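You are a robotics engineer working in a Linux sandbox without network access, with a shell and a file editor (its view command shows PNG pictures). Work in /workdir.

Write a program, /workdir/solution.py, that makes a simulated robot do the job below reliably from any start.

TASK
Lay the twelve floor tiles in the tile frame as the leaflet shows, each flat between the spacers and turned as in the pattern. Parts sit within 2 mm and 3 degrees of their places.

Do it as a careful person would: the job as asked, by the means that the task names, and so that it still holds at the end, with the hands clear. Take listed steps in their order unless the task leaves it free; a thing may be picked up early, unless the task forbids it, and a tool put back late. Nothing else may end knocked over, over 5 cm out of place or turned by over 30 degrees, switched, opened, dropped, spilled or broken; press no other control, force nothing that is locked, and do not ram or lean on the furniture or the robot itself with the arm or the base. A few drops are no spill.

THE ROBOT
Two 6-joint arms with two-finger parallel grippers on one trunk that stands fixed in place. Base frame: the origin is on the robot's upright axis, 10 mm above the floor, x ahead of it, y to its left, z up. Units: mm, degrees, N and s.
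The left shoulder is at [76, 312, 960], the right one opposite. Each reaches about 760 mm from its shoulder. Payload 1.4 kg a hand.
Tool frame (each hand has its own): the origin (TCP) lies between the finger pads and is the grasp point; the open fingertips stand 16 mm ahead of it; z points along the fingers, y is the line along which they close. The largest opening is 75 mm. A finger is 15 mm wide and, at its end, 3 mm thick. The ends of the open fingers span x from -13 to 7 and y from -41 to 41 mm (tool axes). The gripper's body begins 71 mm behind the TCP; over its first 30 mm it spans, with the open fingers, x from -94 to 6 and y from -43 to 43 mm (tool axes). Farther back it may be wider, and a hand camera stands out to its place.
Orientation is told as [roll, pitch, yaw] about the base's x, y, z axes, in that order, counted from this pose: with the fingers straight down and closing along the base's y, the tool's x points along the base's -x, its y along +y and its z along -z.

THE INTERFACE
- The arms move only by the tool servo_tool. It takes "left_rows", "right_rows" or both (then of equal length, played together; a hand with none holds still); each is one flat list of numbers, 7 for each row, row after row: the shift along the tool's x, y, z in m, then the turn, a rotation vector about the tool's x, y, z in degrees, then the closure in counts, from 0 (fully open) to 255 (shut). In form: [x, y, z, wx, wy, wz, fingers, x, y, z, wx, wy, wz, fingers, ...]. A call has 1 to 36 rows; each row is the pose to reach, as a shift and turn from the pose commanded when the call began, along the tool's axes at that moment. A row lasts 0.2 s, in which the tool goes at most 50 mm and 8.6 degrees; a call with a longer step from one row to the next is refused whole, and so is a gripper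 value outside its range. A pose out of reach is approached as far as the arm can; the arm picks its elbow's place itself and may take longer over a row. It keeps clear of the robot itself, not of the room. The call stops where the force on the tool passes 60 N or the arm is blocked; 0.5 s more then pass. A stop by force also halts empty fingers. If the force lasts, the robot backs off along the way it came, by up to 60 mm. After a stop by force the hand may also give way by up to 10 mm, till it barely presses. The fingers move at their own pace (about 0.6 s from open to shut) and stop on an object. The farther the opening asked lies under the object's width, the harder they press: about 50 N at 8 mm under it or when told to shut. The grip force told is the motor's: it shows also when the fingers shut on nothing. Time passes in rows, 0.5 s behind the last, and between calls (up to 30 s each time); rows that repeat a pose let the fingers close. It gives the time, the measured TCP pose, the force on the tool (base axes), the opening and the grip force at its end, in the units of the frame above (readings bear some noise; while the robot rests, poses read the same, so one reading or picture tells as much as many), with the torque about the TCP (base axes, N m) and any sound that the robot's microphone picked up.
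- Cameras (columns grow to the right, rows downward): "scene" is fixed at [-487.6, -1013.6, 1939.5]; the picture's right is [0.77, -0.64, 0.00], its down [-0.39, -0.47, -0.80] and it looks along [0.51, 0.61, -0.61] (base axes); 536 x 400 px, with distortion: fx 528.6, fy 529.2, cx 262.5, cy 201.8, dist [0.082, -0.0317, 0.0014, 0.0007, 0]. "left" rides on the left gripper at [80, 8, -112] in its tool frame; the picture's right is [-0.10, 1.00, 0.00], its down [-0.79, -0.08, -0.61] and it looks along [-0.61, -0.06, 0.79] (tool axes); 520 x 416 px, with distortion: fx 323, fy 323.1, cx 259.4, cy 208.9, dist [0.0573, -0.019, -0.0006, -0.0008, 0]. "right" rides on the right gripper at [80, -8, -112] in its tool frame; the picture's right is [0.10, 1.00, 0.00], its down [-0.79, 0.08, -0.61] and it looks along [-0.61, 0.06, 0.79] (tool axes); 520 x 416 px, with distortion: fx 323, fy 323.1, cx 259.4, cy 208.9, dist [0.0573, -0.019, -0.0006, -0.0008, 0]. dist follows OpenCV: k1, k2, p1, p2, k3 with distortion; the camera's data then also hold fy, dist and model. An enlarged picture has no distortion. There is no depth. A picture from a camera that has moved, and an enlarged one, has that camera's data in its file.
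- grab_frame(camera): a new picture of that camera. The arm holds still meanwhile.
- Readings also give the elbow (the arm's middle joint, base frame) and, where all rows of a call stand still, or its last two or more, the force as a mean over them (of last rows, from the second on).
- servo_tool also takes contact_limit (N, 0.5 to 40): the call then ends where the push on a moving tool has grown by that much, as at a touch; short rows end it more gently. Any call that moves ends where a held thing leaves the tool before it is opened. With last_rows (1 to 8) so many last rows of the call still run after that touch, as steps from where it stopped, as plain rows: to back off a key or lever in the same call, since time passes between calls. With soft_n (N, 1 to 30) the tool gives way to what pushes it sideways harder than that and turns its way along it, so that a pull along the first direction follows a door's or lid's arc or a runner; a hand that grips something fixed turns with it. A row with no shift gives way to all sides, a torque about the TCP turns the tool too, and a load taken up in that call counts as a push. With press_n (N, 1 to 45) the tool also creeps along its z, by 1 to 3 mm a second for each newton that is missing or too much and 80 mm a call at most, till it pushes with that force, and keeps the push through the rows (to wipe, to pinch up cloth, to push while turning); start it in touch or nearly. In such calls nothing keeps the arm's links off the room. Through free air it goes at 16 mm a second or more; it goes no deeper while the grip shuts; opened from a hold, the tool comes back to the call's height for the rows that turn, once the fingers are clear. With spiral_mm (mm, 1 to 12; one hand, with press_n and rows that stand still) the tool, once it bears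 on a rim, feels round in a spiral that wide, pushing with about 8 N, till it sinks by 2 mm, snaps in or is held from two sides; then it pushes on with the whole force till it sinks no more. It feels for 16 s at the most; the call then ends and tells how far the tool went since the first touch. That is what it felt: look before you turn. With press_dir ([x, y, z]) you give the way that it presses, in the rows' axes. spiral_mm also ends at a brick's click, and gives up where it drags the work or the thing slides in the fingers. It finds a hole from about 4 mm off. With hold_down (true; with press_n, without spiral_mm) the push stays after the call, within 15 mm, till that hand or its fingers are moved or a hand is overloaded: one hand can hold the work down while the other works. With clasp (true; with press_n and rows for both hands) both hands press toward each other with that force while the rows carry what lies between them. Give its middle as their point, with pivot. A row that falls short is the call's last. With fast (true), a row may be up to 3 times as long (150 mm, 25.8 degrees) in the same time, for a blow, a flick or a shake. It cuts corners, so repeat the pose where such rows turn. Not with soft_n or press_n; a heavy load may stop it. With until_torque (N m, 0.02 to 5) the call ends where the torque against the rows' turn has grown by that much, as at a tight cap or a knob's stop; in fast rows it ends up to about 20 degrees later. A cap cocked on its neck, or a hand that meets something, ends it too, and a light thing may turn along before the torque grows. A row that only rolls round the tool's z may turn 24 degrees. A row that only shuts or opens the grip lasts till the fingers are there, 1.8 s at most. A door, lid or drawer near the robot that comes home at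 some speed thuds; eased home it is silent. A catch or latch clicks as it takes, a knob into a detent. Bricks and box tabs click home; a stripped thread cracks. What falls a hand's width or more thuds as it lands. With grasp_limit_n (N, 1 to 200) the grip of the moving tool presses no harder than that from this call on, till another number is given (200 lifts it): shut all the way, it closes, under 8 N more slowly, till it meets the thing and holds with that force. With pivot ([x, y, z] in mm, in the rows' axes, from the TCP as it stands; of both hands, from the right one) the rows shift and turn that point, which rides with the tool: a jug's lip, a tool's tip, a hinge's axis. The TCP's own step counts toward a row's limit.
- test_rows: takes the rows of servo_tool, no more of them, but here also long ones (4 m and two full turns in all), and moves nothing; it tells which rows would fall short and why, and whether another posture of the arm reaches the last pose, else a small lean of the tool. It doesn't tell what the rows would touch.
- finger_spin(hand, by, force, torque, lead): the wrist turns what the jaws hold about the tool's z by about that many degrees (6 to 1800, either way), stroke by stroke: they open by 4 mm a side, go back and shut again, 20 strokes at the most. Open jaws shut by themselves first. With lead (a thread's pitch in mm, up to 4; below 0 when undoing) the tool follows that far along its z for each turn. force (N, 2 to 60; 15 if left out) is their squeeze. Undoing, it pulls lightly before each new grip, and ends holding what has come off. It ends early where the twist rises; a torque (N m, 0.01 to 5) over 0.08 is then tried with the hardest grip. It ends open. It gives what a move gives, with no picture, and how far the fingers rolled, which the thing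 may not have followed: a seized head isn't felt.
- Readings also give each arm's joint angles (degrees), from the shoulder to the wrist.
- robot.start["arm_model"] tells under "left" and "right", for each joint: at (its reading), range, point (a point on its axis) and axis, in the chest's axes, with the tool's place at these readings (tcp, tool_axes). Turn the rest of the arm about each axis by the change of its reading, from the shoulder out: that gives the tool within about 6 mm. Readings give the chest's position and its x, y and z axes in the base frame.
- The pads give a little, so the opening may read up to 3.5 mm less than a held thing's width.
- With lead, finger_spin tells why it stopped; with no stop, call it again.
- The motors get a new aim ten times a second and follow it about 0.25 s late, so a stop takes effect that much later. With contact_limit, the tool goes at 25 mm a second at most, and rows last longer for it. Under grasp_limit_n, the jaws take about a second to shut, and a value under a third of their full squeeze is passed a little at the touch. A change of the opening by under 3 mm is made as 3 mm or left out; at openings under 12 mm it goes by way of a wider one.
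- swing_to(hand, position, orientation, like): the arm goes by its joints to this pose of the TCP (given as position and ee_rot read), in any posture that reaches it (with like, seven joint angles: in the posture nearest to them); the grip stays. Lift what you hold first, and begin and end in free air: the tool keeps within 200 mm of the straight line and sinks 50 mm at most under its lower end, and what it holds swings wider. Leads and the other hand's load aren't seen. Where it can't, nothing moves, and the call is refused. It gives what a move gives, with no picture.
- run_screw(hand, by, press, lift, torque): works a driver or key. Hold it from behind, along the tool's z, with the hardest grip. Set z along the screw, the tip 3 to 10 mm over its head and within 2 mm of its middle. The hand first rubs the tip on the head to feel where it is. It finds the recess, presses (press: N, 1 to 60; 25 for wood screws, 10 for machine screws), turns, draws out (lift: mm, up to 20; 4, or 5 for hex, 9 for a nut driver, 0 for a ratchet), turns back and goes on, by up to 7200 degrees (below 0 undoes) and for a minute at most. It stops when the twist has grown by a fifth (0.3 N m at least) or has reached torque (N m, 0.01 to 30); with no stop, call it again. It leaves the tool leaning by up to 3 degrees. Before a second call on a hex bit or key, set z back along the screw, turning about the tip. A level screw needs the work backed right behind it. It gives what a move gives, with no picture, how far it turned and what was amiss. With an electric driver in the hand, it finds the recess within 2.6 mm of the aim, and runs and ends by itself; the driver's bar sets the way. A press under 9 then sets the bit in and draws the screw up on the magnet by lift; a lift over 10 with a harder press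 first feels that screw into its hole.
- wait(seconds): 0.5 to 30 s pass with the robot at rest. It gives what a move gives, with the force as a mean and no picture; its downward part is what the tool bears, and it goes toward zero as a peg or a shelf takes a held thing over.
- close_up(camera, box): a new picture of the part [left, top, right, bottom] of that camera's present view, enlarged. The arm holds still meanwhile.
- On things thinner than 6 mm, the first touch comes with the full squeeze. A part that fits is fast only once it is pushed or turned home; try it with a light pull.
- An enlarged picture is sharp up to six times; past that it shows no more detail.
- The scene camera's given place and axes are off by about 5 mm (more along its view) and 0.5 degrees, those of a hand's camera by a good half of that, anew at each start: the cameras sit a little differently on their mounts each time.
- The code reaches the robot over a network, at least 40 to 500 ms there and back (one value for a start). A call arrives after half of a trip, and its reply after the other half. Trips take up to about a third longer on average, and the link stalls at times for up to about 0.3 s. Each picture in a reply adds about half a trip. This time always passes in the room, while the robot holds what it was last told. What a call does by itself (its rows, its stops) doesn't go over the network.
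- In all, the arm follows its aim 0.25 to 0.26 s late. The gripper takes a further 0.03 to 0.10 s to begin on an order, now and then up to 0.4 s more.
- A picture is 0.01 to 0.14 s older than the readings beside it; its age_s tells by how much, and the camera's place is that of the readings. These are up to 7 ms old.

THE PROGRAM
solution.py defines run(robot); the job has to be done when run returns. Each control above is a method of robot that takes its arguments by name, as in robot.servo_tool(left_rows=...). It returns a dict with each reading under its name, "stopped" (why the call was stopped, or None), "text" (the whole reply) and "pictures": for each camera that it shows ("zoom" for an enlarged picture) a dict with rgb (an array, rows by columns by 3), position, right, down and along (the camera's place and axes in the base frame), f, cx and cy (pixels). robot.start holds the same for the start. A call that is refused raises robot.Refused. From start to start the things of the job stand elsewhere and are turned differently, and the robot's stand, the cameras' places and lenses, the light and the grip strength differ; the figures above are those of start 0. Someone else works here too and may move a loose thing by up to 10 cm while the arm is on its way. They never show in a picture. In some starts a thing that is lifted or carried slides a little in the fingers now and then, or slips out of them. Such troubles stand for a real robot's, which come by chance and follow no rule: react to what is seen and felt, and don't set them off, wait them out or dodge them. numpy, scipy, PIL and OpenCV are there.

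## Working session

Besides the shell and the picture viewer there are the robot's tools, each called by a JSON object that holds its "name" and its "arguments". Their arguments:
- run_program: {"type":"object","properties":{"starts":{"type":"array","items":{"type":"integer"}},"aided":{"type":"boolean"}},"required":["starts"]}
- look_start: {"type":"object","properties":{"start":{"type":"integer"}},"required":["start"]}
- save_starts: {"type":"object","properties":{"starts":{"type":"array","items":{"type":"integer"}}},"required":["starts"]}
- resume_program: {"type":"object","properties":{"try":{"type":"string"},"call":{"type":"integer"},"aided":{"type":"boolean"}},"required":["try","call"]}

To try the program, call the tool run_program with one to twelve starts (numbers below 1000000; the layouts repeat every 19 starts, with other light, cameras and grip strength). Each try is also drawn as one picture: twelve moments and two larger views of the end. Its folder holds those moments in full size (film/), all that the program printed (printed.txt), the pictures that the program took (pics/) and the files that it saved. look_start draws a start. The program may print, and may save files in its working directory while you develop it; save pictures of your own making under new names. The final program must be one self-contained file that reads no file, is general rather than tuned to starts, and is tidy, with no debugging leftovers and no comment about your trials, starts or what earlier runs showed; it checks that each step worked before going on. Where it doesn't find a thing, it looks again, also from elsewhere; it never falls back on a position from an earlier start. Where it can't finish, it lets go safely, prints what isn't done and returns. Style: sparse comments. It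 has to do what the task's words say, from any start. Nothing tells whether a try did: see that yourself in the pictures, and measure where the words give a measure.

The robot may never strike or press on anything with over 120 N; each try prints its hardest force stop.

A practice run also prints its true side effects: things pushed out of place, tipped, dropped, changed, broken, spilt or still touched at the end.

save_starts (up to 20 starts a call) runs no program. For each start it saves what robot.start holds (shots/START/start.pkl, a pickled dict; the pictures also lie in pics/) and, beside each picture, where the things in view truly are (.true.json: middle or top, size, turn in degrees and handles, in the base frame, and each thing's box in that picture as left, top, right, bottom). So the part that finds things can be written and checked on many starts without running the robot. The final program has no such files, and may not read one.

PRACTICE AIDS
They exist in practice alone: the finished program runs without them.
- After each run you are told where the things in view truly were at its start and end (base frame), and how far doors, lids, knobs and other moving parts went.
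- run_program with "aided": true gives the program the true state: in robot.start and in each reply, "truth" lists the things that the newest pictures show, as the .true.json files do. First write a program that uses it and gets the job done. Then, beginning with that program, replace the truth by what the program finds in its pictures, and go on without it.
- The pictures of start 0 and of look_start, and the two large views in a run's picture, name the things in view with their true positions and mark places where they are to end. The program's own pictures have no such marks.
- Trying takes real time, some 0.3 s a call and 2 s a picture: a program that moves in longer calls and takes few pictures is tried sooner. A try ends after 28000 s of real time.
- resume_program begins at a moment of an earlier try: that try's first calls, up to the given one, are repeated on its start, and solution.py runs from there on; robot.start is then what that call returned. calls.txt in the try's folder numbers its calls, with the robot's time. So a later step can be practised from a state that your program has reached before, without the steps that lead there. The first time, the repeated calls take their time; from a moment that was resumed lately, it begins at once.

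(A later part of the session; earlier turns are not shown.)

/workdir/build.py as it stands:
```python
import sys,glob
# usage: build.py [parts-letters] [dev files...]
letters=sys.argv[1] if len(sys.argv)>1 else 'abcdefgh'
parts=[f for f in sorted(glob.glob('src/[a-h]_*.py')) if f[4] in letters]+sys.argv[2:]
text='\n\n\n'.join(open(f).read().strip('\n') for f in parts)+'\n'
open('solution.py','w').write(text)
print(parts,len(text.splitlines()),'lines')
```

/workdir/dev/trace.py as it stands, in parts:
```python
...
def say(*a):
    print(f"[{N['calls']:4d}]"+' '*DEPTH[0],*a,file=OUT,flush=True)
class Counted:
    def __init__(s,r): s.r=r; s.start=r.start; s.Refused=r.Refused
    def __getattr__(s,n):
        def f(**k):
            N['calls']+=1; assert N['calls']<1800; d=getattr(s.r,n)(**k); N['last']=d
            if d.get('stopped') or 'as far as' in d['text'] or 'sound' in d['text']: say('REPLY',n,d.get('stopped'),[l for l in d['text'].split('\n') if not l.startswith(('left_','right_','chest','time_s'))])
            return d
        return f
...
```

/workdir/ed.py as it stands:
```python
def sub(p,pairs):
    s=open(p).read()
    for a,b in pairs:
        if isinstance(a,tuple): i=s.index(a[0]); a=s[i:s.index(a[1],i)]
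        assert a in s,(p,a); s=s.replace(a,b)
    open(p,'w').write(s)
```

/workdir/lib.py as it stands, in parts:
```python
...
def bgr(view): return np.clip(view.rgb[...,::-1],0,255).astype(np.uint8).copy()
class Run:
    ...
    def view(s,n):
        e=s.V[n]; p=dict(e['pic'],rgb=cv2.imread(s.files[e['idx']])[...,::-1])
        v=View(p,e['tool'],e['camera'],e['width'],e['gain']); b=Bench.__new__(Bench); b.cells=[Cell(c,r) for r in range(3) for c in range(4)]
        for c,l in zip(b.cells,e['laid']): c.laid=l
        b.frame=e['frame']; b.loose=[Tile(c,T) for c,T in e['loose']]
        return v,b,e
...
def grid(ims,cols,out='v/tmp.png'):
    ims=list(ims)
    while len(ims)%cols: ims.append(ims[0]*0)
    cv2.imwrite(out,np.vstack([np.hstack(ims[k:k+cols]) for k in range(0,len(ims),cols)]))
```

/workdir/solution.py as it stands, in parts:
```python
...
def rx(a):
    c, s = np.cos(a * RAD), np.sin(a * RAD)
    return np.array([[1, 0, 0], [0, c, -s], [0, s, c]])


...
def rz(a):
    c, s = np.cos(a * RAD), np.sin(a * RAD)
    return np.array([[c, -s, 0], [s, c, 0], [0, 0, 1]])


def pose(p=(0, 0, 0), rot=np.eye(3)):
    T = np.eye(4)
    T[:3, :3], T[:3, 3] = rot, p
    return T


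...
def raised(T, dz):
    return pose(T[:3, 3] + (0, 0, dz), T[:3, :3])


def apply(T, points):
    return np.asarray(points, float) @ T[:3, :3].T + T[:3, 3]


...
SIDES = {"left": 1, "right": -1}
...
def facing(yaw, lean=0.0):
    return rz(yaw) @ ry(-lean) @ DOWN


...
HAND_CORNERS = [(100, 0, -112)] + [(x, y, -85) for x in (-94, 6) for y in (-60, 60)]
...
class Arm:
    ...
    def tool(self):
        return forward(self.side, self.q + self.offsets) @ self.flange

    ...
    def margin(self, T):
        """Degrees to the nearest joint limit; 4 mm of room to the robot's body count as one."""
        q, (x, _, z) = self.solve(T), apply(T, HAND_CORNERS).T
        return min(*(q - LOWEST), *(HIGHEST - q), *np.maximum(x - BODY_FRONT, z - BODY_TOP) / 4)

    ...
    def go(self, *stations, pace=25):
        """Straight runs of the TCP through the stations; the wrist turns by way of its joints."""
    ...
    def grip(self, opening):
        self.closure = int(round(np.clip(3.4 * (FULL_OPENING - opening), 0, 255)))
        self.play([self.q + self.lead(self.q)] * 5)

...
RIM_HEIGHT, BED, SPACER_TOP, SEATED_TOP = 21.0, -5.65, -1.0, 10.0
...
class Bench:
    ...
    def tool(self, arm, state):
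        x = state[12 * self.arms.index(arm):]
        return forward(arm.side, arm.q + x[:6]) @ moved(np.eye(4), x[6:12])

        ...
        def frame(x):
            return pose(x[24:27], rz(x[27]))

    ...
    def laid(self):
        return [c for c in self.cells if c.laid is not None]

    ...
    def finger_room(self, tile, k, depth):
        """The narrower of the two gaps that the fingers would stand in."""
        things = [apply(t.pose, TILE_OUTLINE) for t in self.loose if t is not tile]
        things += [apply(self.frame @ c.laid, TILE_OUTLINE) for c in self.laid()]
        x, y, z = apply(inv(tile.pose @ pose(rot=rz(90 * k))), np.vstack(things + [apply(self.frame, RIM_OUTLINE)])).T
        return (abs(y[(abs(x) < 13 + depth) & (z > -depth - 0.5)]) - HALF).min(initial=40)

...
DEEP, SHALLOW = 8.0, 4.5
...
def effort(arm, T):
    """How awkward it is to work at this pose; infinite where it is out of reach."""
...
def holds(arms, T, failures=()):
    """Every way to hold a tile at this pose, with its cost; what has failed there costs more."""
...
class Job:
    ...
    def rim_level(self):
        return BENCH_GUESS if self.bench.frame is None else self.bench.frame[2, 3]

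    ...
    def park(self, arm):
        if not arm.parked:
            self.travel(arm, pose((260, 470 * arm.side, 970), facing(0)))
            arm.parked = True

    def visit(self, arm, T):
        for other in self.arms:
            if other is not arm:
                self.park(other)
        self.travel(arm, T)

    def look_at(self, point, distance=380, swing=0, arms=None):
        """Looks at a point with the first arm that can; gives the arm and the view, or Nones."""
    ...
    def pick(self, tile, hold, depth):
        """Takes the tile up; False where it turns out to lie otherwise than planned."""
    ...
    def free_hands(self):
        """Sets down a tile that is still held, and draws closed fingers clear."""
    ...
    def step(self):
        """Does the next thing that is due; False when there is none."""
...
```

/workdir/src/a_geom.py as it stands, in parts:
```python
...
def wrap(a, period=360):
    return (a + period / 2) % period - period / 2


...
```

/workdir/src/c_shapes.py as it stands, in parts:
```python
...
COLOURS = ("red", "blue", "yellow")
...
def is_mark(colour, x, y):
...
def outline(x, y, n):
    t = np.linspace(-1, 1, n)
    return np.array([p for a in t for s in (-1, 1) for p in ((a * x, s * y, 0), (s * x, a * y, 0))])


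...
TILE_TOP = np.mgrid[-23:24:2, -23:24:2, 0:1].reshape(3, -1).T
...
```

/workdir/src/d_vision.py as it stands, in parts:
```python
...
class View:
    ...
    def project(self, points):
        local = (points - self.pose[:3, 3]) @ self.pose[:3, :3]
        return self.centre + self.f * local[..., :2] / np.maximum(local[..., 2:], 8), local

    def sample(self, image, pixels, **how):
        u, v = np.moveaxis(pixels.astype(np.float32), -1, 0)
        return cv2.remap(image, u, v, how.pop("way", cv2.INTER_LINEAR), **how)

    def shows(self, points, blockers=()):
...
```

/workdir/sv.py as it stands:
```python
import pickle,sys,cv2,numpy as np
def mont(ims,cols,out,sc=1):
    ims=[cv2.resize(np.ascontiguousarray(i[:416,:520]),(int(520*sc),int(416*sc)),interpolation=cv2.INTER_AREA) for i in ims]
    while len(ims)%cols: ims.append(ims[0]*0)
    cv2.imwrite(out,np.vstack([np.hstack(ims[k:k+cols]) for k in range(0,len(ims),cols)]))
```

View /workdir/v/tmp.png

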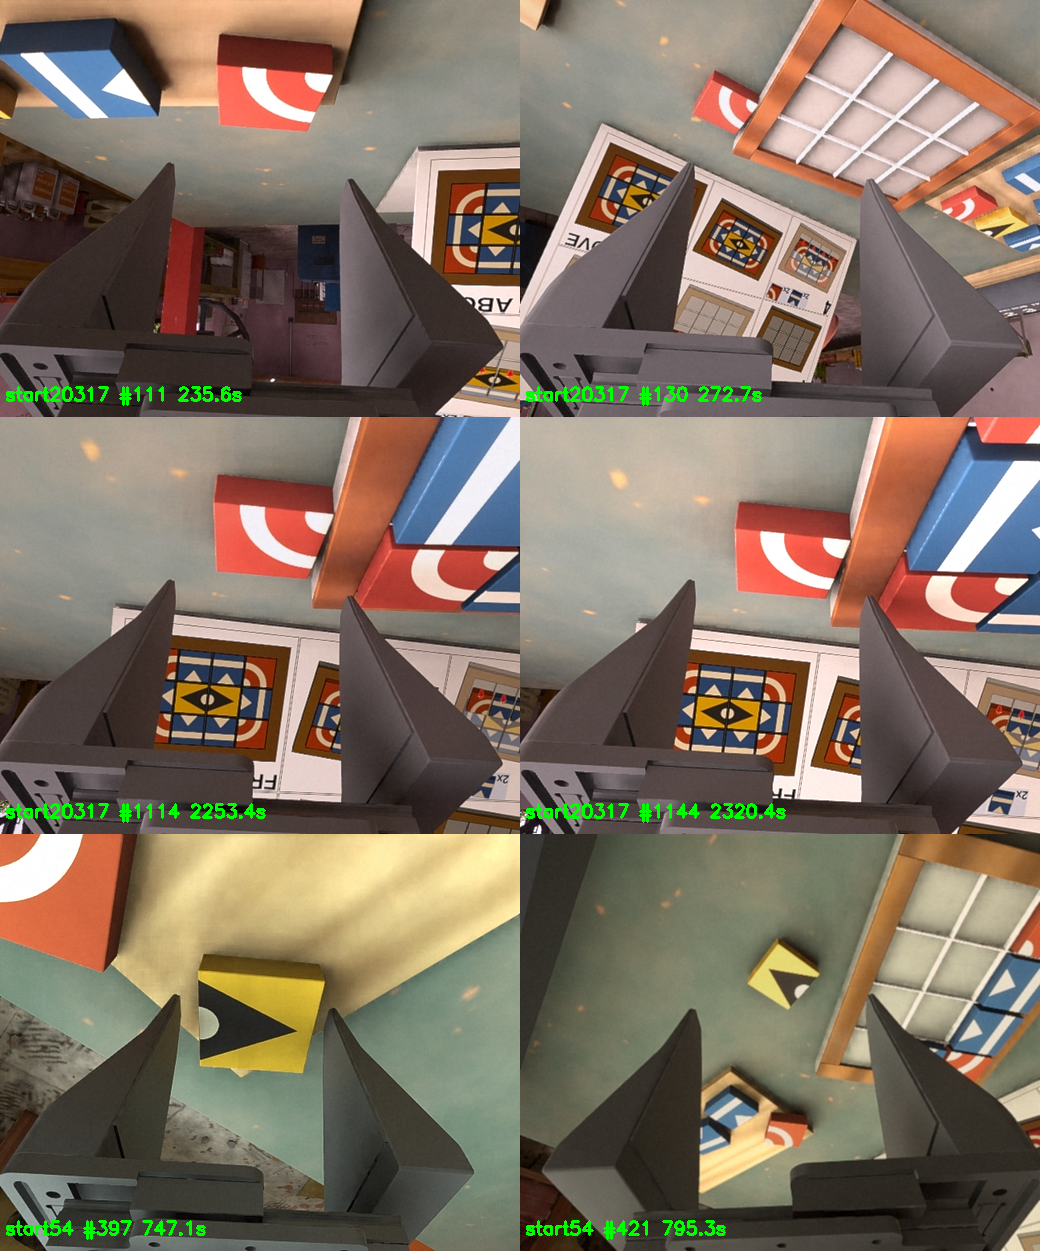

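```bash
cd /workdir && cp solution.py solution_v1.py && cp -r src src_bak5 && python3 - <<'E'
from lib import *
class A(Arm):
    def __init__(s,n): s.side=SIDES[n]; s.offsets=np.zeros(6); s.flange=np.eye(4)
a=A('right')
for p in ((340,0,775),(290,-90,775),(480,-100,775),(560,-150,775)):
    b=np.degrees(np.arctan2(p[1]+300,p[0]-60)); print(p,'bearing',round(b))
    out=[]
    for yaw in range(-120,121,30):
        ok=[l for l in range(-60,65,5) if effort(a,pose(p,facing(b+yaw,l))@pose((0,0,-16)))<np.inf]
        out.append(f"{yaw}:{(min(ok),max(ok)) if ok else None}")
    print('  ',*out)
E
python3 - <<'E'
from ed import sub
sub('/workdir/dev/trace.py',[("    def __init__(s,r): s.r=r; s.start=r.start; s.Refused=r.Refused\n",
"""    def __init__(s,r):
        s.r=r; s.start=r.start; s.Refused=r.Refused
        if not {'left','right'}<=set(r.start.get('pictures') or ()):
            a,b=r.grab_frame(camera='left'),r.grab_frame(camera='right')
            s.start=dict(r.wait(seconds=0.5),pictures={**a['pictures'],**b['pictures']})
""")])
E
cat > dev/toss.py <<'E'
def toss(s,arm,place,rng,lo=70,hi=135):
    b=s.bench; level=s.rim_level()-RIM_HEIGHT; want=rng.uniform(lo,hi); opts=[]
    for _ in range(1500):
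        ang=want-abs(rng.normal()*12)
        T=pose((*place,level+70),rz(rng.uniform(0,360))@rx(ang)@rz(rng.choice(4)*90+rng.normal()*10))@pose((0,0,8))@inv(s.held.pose)
        low=apply(T,HAND_CORNERS+[(-110,y,-140) for y in (-70,70)])[:,2].min(); up=max(0,level+55-low); T=raised(T,up)
        if arm.margin(T)>4 and apply(T,HAND_CORNERS)[:,0].max()<640: opts.append((up+2*abs(ang-want),up,ang,T))
    if opts:
        _,up,ang,T=min(opts,key=lambda o:o[0]); s.visit(arm,raised(arm.tool,70)); s.visit(arm,raised(T,40)); arm.go(T,pace=8)
        say('TOSS',s.held.colour,place,round(up),round(ang))
    arm.grip(75); s.held=None; arm.go(raised(arm.tool,70)); s.trail=[arm.tool[:2,3]]
E
cat > dev/mess.py <<'E'
def work(s):
    b=s.bench
    def steps(n):
        while b.frame is None or len(b.laid())<n:
            try: s.step()
            except Setback as e: s.frame_found&=not isinstance(e,FrameLost)
    steps(1); rng=np.random.default_rng(int(b.frame[0,3]*1000)); steps(rng.choice([1,3,4]))
    places=[]; Job.lifted=lambda s,T:raised(T,max(0,s.rim_level()+100-T[2,3]))
    for i in range(4):
        try:
            s.free_hands()
            while True:
                p=b.frame[:2,3]+rng.uniform((-150,-190),(80,190)) if i else b.laid()[-1].pose[:2,3]@b.frame[:2,:2].T+b.frame[:2,3]+rng.uniform((-70,-40),(-20,40))
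                if p[0]<590 and all(norm(p-q)>120 for q in places): break
            c=[(cost-h[2]/8,t,h) for t in b.loose for h,cost in holds(s.arms,t.pose).items() if b.finger_room(t,h[1],DEEP)>14 and h[0].side*p[1]>-40]
            _,t,h=min(c,key=lambda o:o[0])
            if s.pick(t,h,DEEP): toss(s,h[0],p,rng); places.append(p)
        except Setback as e: say('!!',e)
    N['tag']='mess'; print('mess at call',N['calls'])
    for p in sorted(places,key=lambda p:p[1]):
        for d,sw in ((340,0),(300,40),(300,-40),(210,0)):
            with contextlib.suppress(Setback): s.look_at((*p,s.rim_level()+7),d,sw)
    for a in s.arms: s.park(a)
Job.work=work
E
python3 build.py abcdefg dev/trace.py dev/toss.py dev/mess.py
```

```text
(340, 0, 775) bearing 47
   -120:(-60, 0) -90:(-60, 50) -60:(-25, 30) -30:(-15, 30) 0:(-10, 60) 30:(-15, 60) 60:(-25, 60) 90:(-60, 50) 120:(-60, 0)
(290, -90, 775) bearing 42
   -120:(-60, 0) -90:(-60, 25) -60:(-45, 0) -30:(-30, 0) 0:(-25, 15) 30:(-30, 45) 60:(-45, 60) 90:(10, 45) 120:None
(480, -100, 775) bearing 25
   -120:(-60, -5) -90:(-45, 50) -60:(-5, 60) -30:(0, 60) 0:(5, 60) 30:(0, 60) 60:(-5, 60) 90:(-45, 50) 120:(-60, -5)
(560, -150, 775) bearing 17
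   -120:(-60, -5) -90:None -60:(20, 60) -30:(15, 60) 0:(15, 60) 30:(15, 60) 60:(20, 60) 90:None 120:(-60, -5)
['src/a_geom.py', 'src/b_arm.py', 'src/c_shapes.py', 'src/d_vision.py', 'src/e_bench.py', 'src/f_plan.py', 'src/g_job.py', 'dev/trace.py', 'dev/toss.py', 'dev/mess.py'] 1438 lines
```

{"name": "run_program", "arguments": {"starts": [40,43,45,48,53,55]}}

```text
start 40: the program ran to its end; ended at 976 s after 481 calls; force stops 0; side effects: none; picture: runs/027_start40/film.png
truly, at the start (base frame, mm): tile frame middle [505.0, 116.0, 753.0], turned -88.0 degrees; red corner tile middle [481.0, -178.0, 763.0], turned -9.0 degrees; blue border tile middle [459.0, 436.0, 763.0], turned -98.0 degrees; blue border tile middle [471.0, -260.0, 763.0], turned 175.0 degrees; red corner tile middle [471.0, 518.0, 763.0], turned -9.0 degrees; blue border tile middle [462.0, 338.0, 763.0], turned -6.0 degrees; yellow centre tile middle [482.0, -334.0, 763.0], turned 157.0 degrees; yellow centre tile middle [540.0, 424.0, 763.0], turned -8.0 degrees; blue border tile middle [399.0, -169.0, 763.0], turned 85.0 degrees; red corner tile middle [381.0, -332.0, 763.0], turned -98.0 degrees; blue border tile middle [552.0, 506.0, 763.0], turned 173.0 degrees; blue border tile middle [390.0, -251.0, 763.0], turned -9.0 degrees; red corner tile middle [528.0, 343.0, 763.0], turned -8.0 degrees; second tile board middle [431.0, -255.0, 749.0], turned -97.0 degrees; first tile board middle [500.0, 430.0, 749.0], turned -98.0 degrees
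truly, at the end (base frame, mm): tile frame middle [505.0, 116.0, 753.0], turned -88.0 degrees; red corner tile middle [553.0, -51.0, 767.0], turned -90.0 degrees; blue border tile middle [558.0, 90.0, 766.0], turned -88.0 degrees; blue border tile middle [471.0, -260.0, 763.0], turned 175.0 degrees; red corner tile middle [556.0, 197.0, 766.0], turned -88.0 degrees; blue border tile middle [557.0, 144.0, 766.0], turned -88.0 degrees; yellow centre tile middle [443.0, 59.0, 772.0], turned 127.0 degrees; yellow centre tile middle [374.0, 138.0, 751.0], turned 83.0 degrees; blue border tile middle [503.0, 231.0, 788.0], turned 14.0 degrees; red corner tile middle [560.0, 37.0, 766.0], turned -178.0 degrees; blue border tile middle [552.0, 506.0, 763.0], turned 173.0 degrees; blue border tile middle [390.0, -251.0, 763.0], turned -9.0 degrees; red corner tile middle [528.0, 343.0, 763.0], turned -8.0 degrees; first tile board middle [500.0, 430.0, 749.0], turned -98.0 degrees; second tile board middle [431.0, -255.0, 749.0], turned -97.0 degrees
mess at call 418

start 43: the program ran to its end; ended at 929 s after 435 calls; force stops 0; side effects: none; picture: runs/027_start43/film.png
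truly, at the start (base frame, mm): tile frame middle [487.0, 77.0, 742.0], turned -62.0 degrees; red corner tile middle [480.0, -168.0, 752.0], turned 0.0 degrees; blue border tile middle [413.0, 428.0, 752.0], turned 48.0 degrees; blue border tile middle [482.0, -250.0, 752.0], turned -176.0 degrees; red corner tile middle [430.0, 516.0, 752.0], turned -5.0 degrees; blue border tile middle [412.0, 329.0, 752.0], turned -22.0 degrees; yellow centre tile middle [484.0, -332.0, 752.0], turned 0.0 degrees; yellow centre tile middle [506.0, 429.0, 752.0], turned -4.0 degrees; blue border tile middle [382.0, -174.0, 752.0], turned -4.0 degrees; red corner tile middle [402.0, -334.0, 752.0], turned -89.0 degrees; blue border tile middle [494.0, 529.0, 752.0], turned -3.0 degrees; blue border tile middle [400.0, -252.0, 752.0], turned 0.0 degrees; red corner tile middle [501.0, 347.0, 752.0], turned -4.0 degrees; first tile board middle [465.0, 431.0, 738.0], turned -94.0 degrees; second tile board middle [441.0, -251.0, 738.0], turned -88.0 degrees
truly, at the end (base frame, mm): tile frame middle [487.0, 77.0, 742.0], turned -62.0 degrees; red corner tile middle [480.0, -168.0, 752.0], turned 0.0 degrees; blue border tile middle [546.0, 77.0, 755.0], turned -62.0 degrees; blue border tile middle [482.0, -250.0, 752.0], turned -176.0 degrees; red corner tile middle [571.0, 30.0, 755.0], turned -152.0 degrees; blue border tile middle [472.0, 255.0, 740.0], turned -82.0 degrees; yellow centre tile middle [484.0, -332.0, 752.0], turned 0.0 degrees; yellow centre tile middle [298.0, 85.0, 740.0], turned 17.0 degrees; blue border tile middle [374.0, 266.0, 740.0], turned -135.0 degrees; red corner tile middle [402.0, -334.0, 752.0], turned -89.0 degrees; blue border tile middle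 [522.0, 125.0, 755.0], turned -62.0 degrees; blue border tile middle [521.0, 23.0, 775.0], turned 118.0 degrees; red corner tile middle [497.0, 172.0, 755.0], turned -62.0 degrees; first tile board middle [465.0, 431.0, 738.0], turned -94.0 degrees; second tile board middle [441.0, -251.0, 738.0], turned -88.0 degrees
mess at call 372

start 45: the program ran to its end; ended at 971 s after 513 calls; force stops 0; side effects: none; picture: runs/027_start45/film.png
truly, at the start (base frame, mm): tile frame middle [500.0, 33.0, 751.0], turned 41.0 degrees; red corner tile middle [570.0, -254.0, 760.0], turned -35.0 degrees; blue border tile middle [447.0, 398.0, 760.0], turned -91.0 degrees; blue border tile middle [526.0, -323.0, 760.0], turned 149.0 degrees; red corner tile middle [449.0, 480.0, 760.0], turned -2.0 degrees; blue border tile middle [445.0, 316.0, 760.0], turned -90.0 degrees; yellow centre tile middle [481.0, -392.0, 760.0], turned -35.0 degrees; yellow centre tile middle [529.0, 396.0, 760.0], turned -1.0 degrees; blue border tile middle [501.0, -209.0, 760.0], turned 59.0 degrees; red corner tile middle [416.0, -365.0, 760.0], turned -29.0 degrees; blue border tile middle [531.0, 478.0, 760.0], turned 180.0 degrees; blue border tile middle [457.0, -278.0, 760.0], turned -35.0 degrees; red corner tile middle [539.0, 319.0, 760.0], turned -29.0 degrees; first tile board middle [488.0, 397.0, 746.0], turned -91.0 degrees; second tile board middle [491.0, -301.0, 746.0], turned -123.0 degrees
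truly, at the end (base frame, mm): tile frame middle [500.0, 33.0, 751.0], turned 41.0 degrees; red corner tile middle [570.0, -254.0, 760.0], turned -35.0 degrees; blue border tile middle [362.0, 177.0, 749.0], turned 8.0 degrees; blue border tile middle [555.0, 11.0, 763.0], turned -139.0 degrees; red corner tile middle [595.0, 45.0, 763.0], turned -139.0 degrees; blue border tile middle [515.0, -24.0, 763.0], turned -139.0 degrees; yellow centre tile middle [481.0, -392.0, 760.0], turned -35.0 degrees; yellow centre tile middle [571.0, 51.0, 796.0], turned -94.0 degrees; blue border tile middle [440.0, -128.0, 765.0], turned 14.0 degrees; red corner tile middle [475.0, -60.0, 763.0], turned 131.0 degrees; blue border tile middle [417.0, 70.0, 786.0], turned 169.0 degrees; blue border tile middle [457.0, -278.0, 760.0], turned -35.0 degrees; red corner tile middle [539.0, 319.0, 760.0], turned -29.0 degrees; first tile board middle [488.0, 397.0, 746.0], turned -91.0 degrees; second tile board middle [491.0, -301.0, 746.0], turned -123.0 degrees; green plug middle [462.0, 775.0, 759.0], turned -161.0 degrees
mess at call 453

start 48: the program ran to its end; ended at 807 s after 401 calls; force stops 0; side effects: none; picture: runs/027_start48/film.png
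truly, at the start (base frame, mm): tile frame middle [509.0, 154.0, 757.0], turned 16.0 degrees; red corner tile middle [550.0, -104.0, 767.0], turned -6.0 degrees; blue border tile middle [471.0, 513.0, 767.0], turned -91.0 degrees; blue border tile middle [545.0, -186.0, 767.0], turned 178.0 degrees; red corner tile middle [459.0, 592.0, 767.0], turned -177.0 degrees; blue border tile middle [469.0, 431.0, 767.0], turned -90.0 degrees; yellow centre tile middle [540.0, -267.0, 767.0], turned -6.0 degrees; yellow centre tile middle [553.0, 511.0, 767.0], turned -1.0 degrees; blue border tile middle [468.0, -99.0, 767.0], turned 88.0 degrees; red corner tile middle [458.0, -262.0, 767.0], turned -95.0 degrees; blue border tile middle [554.0, 593.0, 767.0], turned 180.0 degrees; blue border tile middle [463.0, -181.0, 767.0], turned -6.0 degrees; red corner tile middle [551.0, 429.0, 767.0], turned -1.0 degrees; first tile board middle [512.0, 512.0, 753.0], turned -91.0 degrees; second tile board middle [504.0, -183.0, 753.0], turned -94.0 degrees
truly, at the end (base frame, mm): tile frame middle [509.0, 154.0, 757.0], turned 16.0 degrees; red corner tile middle [550.0, -104.0, 767.0], turned -6.0 degrees; blue border tile middle [497.0, 96.0, 770.0], turned -164.0 degrees; blue border tile middle [545.0, -186.0, 767.0], turned 178.0 degrees; red corner tile middle [599.0, 124.0, 770.0], turned -164.0 degrees; blue border tile middle [549.0, 109.0, 770.0], turned -164.0 degrees; yellow centre tile middle [540.0, -267.0, 767.0], turned -6.0 degrees; yellow centre tile middle [553.0, 511.0, 767.0], turned -1.0 degrees; blue border tile middle [534.0, 156.0, 779.0], turned -139.0 degrees; blue border tile middle [305.0, 109.0, 755.0], turned -156.0 degrees; blue border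 tile middle [463.0, -181.0, 767.0], turned -6.0 degrees; red corner tile middle [446.0, 281.0, 771.0], turned 108.0 degrees; first tile board middle [512.0, 512.0, 753.0], turned -91.0 degrees; second tile board middle [504.0, -183.0, 753.0], turned -94.0 degrees
mess at call 342

start 53: the program ran to its end; ended at 848 s after 452 calls; force stops 0; side effects: none; picture: runs/027_start53/film.png
truly, at the start (base frame, mm): tile frame middle [458.0, 132.0, 751.0], turned 175.0 degrees; red corner tile middle [520.0, -128.0, 761.0], turned -13.0 degrees; blue border tile middle [380.0, 504.0, 761.0], turned -89.0 degrees; blue border tile middle [505.0, -208.0, 761.0], turned 171.0 degrees; red corner tile middle [384.0, 574.0, 761.0], turned 85.0 degrees; blue border tile middle [387.0, 405.0, 761.0], turned -125.0 degrees; yellow centre tile middle [501.0, -298.0, 761.0], turned -172.0 degrees; yellow centre tile middle [462.0, 506.0, 761.0], turned 1.0 degrees; blue border tile middle [439.0, -113.0, 761.0], turned 81.0 degrees; red corner tile middle [413.0, -283.0, 761.0], turned 95.0 degrees; blue border tile middle [461.0, 588.0, 761.0], turned -178.0 degrees; blue border tile middle [424.0, -193.0, 761.0], turned -13.0 degrees; red corner tile middle [464.0, 424.0, 761.0], turned 1.0 degrees; first tile board middle [421.0, 505.0, 747.0], turned -89.0 degrees; second tile board middle [465.0, -201.0, 747.0], turned -101.0 degrees
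truly, at the end (base frame, mm): tile frame middle [458.0, 132.0, 751.0], turned 175.0 degrees; red corner tile middle [520.0, -128.0, 761.0], turned -13.0 degrees; blue border tile middle [489.0, 182.0, 764.0], turned -5.0 degrees; blue border tile middle [505.0, -208.0, 761.0], turned 171.0 degrees; red corner tile middle [533.0, 156.0, 780.0], turned 45.0 degrees; blue border tile middle [435.0, 186.0, 764.0], turned -4.0 degrees; yellow centre tile middle [501.0, -298.0, 761.0], turned -172.0 degrees; yellow centre tile middle [503.0, 284.0, 749.0], turned 120.0 degrees; blue border tile middle [396.0, 231.0, 786.0], turned -173.0 degrees; red corner tile middle [413.0, -283.0, 761.0], turned 95.0 degrees; blue border tile middle [468.0, 83.0, 769.0], turned -56.0 degrees; blue border tile middle [424.0, -193.0, 761.0], turned -13.0 degrees; red corner tile middle [542.0, 179.0, 764.0], turned -95.0 degrees; first tile board middle [421.0, 505.0, 747.0], turned -89.0 degrees; second tile board middle [465.0, -201.0, 747.0], turned -101.0 degrees
mess at call 396

start 55: the program ran to its end; ended at 870 s after 384 calls; force stops 0; side effects: none; picture: runs/027_start55/film.png
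truly, at the start (base frame, mm): tile frame middle [460.0, -7.0, 752.0], turned -92.0 degrees; red corner tile middle [464.0, -252.0, 762.0], turned -9.0 degrees; blue border tile middle [450.0, 333.0, 762.0], turned -96.0 degrees; blue border tile middle [440.0, -319.0, 762.0], turned -96.0 degrees; red corner tile middle [459.0, 415.0, 762.0], turned -7.0 degrees; blue border tile middle [429.0, 260.0, 762.0], turned -5.0 degrees; yellow centre tile middle [445.0, -415.0, 762.0], turned -9.0 degrees; yellow centre tile middle [537.0, 311.0, 762.0], turned -164.0 degrees; blue border tile middle [382.0, -243.0, 762.0], turned 85.0 degrees; red corner tile middle [364.0, -406.0, 762.0], turned -98.0 degrees; blue border tile middle [540.0, 407.0, 762.0], turned 175.0 degrees; blue border tile middle [373.0, -324.0, 762.0], turned -9.0 degrees; red corner tile middle [523.0, 243.0, 762.0], turned -6.0 degrees; second tile board middle [414.0, -329.0, 748.0], turned -97.0 degrees; first tile board middle [491.0, 329.0, 748.0], turned -96.0 degrees
truly, at the end (base frame, mm): tile frame middle [460.0, -7.0, 752.0], turned -92.0 degrees; red corner tile middle [464.0, -252.0, 762.0], turned -9.0 degrees; blue border tile middle [450.0, 333.0, 762.0], turned -96.0 degrees; blue border tile middle [440.0, -319.0, 762.0], turned -96.0 degrees; red corner tile middle [516.0, 70.0, 765.0], turned -93.0 degrees; blue border tile middle [513.0, 18.0, 765.0], turned -93.0 degrees; yellow centre tile middle [611.0, -48.0, 750.0], turned 98.0 degrees; yellow centre tile middle [537.0, 311.0, 762.0], turned -164.0 degrees; blue border tile middle [512.0, -35.0, 765.0], turned -91.0 degrees; red corner tile middle [389.0, -47.0, 770.0], turned 61.0 degrees; blue border tile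 middle [470.0, 91.0, 786.0], turned 88.0 degrees; blue border tile middle [373.0, -324.0, 762.0], turned -9.0 degrees; red corner tile middle [523.0, 243.0, 762.0], turned -6.0 degrees; second tile board middle [414.0, -329.0, 748.0], turned -97.0 degrees; first tile board middle [491.0, 329.0, 748.0], turned -96.0 degrees
mess at call 337
```

```bash
cd /workdir && python3 - <<'E'
from lib import *
ims=[]
for s in (40,43,45,48,53,55):
    R=Run(f'027_start{s}'); ns=sorted(n for n,v in R.V.items() if v['tag']=='mess'); print(s,len(ns))
    for n in [ns[min(i,len(ns)-1)] for i in (3,7,11,15)]:
        im=bgr(R.view(n)[0])[0:250,110:410].copy(); cv2.putText(im,f'{s}:{n}',(3,243),0,.5,(0,255,0),1); ims.append(im)
grid(ims,4)
E
```

```text
40 16
43 16
45 15
48 16
53 16
55 12
```

View /workdir/v/tmp.png

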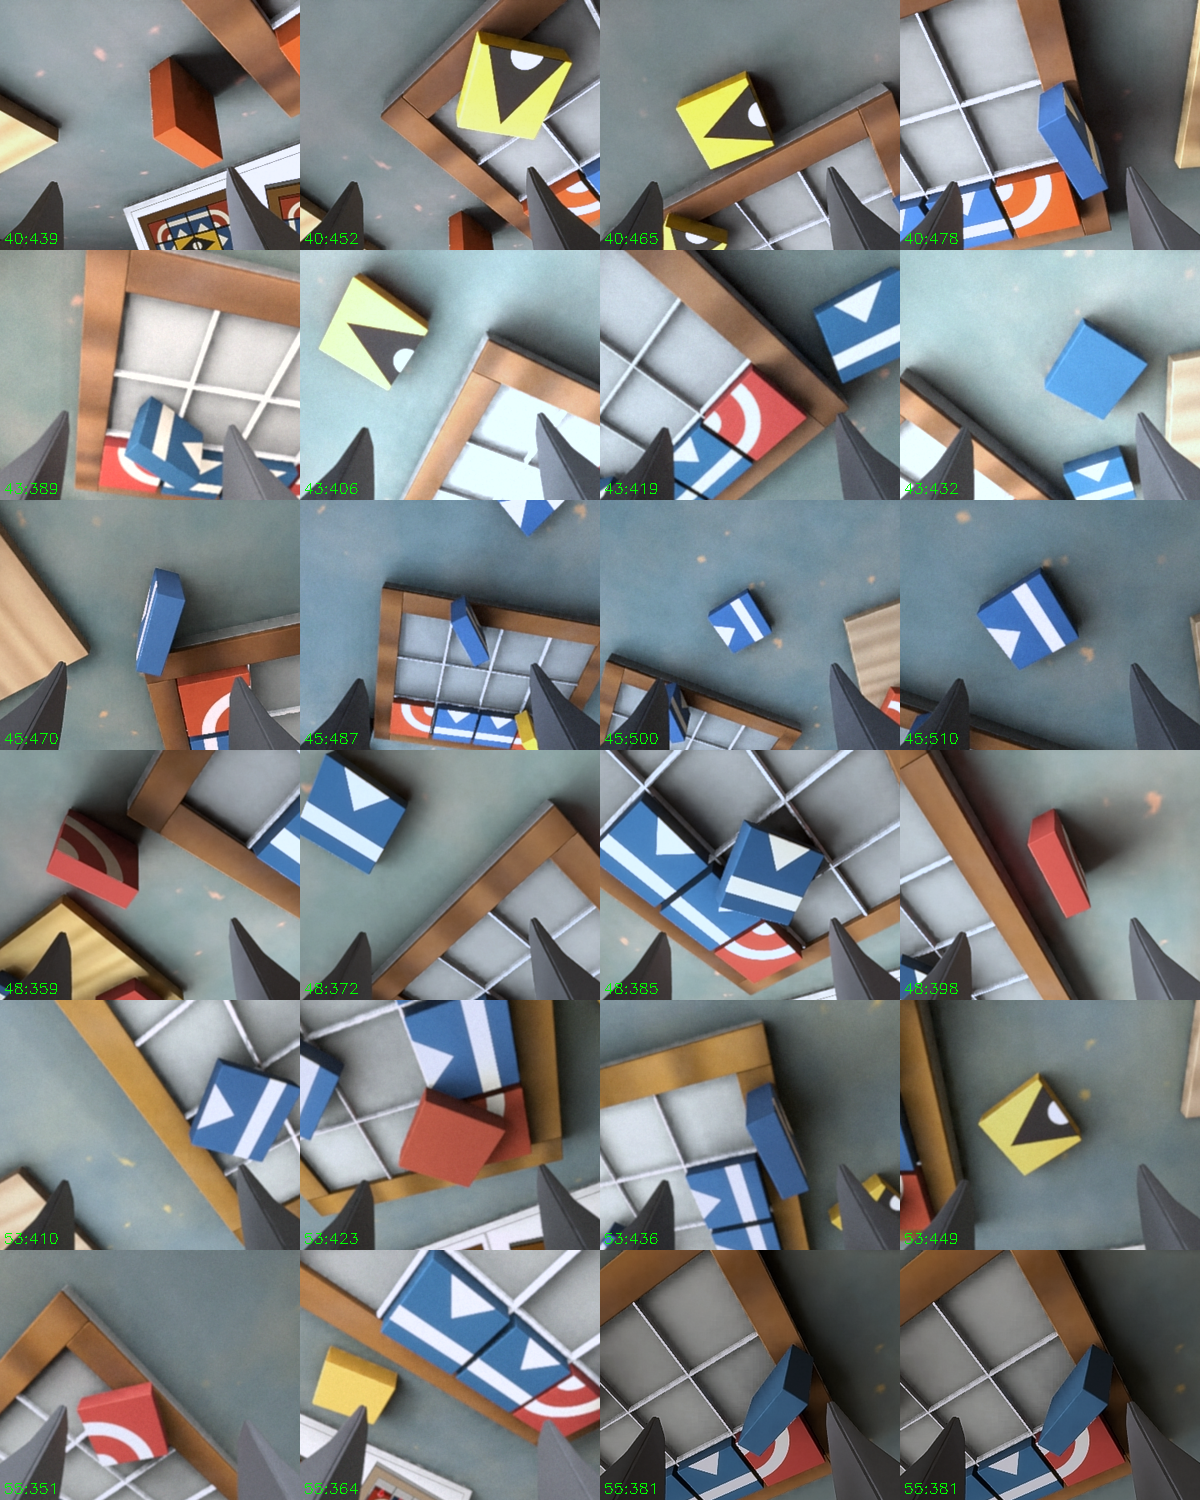

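```bash
cd /workdir && cat > k1.py <<'E'
from lib import *
import os
def hs(c):
    h=cv2.cvtColor(np.float32([[c]])/255,cv2.COLOR_RGB2HSV)[0,0]; return f"{wrap(h[0]-90)+90:4.0f}/{h[1]:.2f}"
for d in sorted(glob.glob('runs/02[37]_*')):
    R=Run(d); ns=[n for n,v in R.V.items() if 'wide' not in v and v['frame'] is not None][8::4]
    for arm in SIDES:
        C={k:[] for k in (*COLOURS,'rim','bench')}
        for n in ns:
            if R.V[n]['arm']!=arm: continue
            v,b,e=R.view(n); ts=[(t.colour,t.pose) for t in b.loose]+[(c.colour,b.frame@c.laid) for c in b.laid()]
            P=[(c,apply(T,TILE_TOP[~is_mark(c,*TILE_TOP.T[:2])])) for c,T in ts]+[('rim',apply(b.frame,outline(115,89,30))),('bench',apply(b.frame,outline(150,125,30)-(0,0,21)))]
            for c,p in P:
                p=p[v.shows(p)]
                if len(p)>50: C[c].append(np.median(v.sample(v.rgb,v.project(p)[0][None])[0],axis=0))
        if arm=='left' or 0: print(d[5:],arm[0],*[hs(np.median(C[k],axis=0)) if C[k] else '-' for k in C],end=' | ')
        else: print(*[hs(np.median(C[k],axis=0)) if C[k] else '-' for k in C])
E
python3 k1.py
```

```text
023_start19 l   13/0.70  214/0.59   56/0.66 - - |   13/0.69  216/0.56   50/0.66   28/0.44   36/0.22
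023_start22 l   10/0.72  213/0.63   60/0.70   22/0.55  165/0.10 |   10/0.72  211/0.57   53/0.70   23/0.58   88/0.05
023_start23 l    5/0.73  210/0.66   43/0.81   26/0.62  146/0.06 |    5/0.73  211/0.64   52/0.68   22/0.61 -
023_start25 l   10/0.69  214/0.63   48/0.69   19/0.38  -89/0.07 |    9/0.69  214/0.62   42/0.68   19/0.43  214/0.15
023_start30 l   10/0.77  211/0.65   62/0.62   38/0.63  204/0.13 |   12/0.73  212/0.63   61/0.61   35/0.62  188/0.06
023_start31 l    3/0.67  210/0.61   52/0.58   24/0.56  199/0.11 |    4/0.73  210/0.58   52/0.59 - -
023_start32 l   14/0.78  216/0.63   51/0.71   27/0.53  201/0.13 |   15/0.78  215/0.63   50/0.71   30/0.51 -
023_start35 l    5/0.61  208/0.54   40/0.70   24/0.44  128/0.09 |    5/0.62  210/0.55   46/0.62   19/0.48   37/0.12
023_start36 l    9/0.70  214/0.64   62/0.43   34/0.51  205/0.14 |   11/0.68  214/0.59   59/0.35   32/0.57  200/0.08
023_start6 l    2/0.64  210/0.62   45/0.67   27/0.54   89/0.01 |    3/0.63  209/0.61   46/0.59   30/0.57  187/0.05
027_start40 l   18/0.75  218/0.60   62/0.55   23/0.48  195/0.09 |   17/0.77  215/0.47   48/0.77 -   77/0.03
027_start43 l    2/0.52  211/0.57   40/0.69   23/0.41  195/0.15 |    5/0.50  210/0.47   39/0.30   23/0.40  105/0.04
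027_start45 l   11/0.66  215/0.62   50/0.72   26/0.46  200/0.28 |   12/0.70  214/0.56   45/0.65   24/0.57    8/0.07
027_start48 l    6/0.62  211/0.59   59/0.42   25/0.47  175/0.10 | - - - - -
027_start53 l   10/0.64  214/0.56   56/0.60   33/0.54  196/0.18 | - - - - -
027_start55 l    3/0.65  209/0.58   40/0.71   28/0.59  181/0.10 |    3/0.61  210/0.57   42/0.60   28/0.59  189/0.10
```

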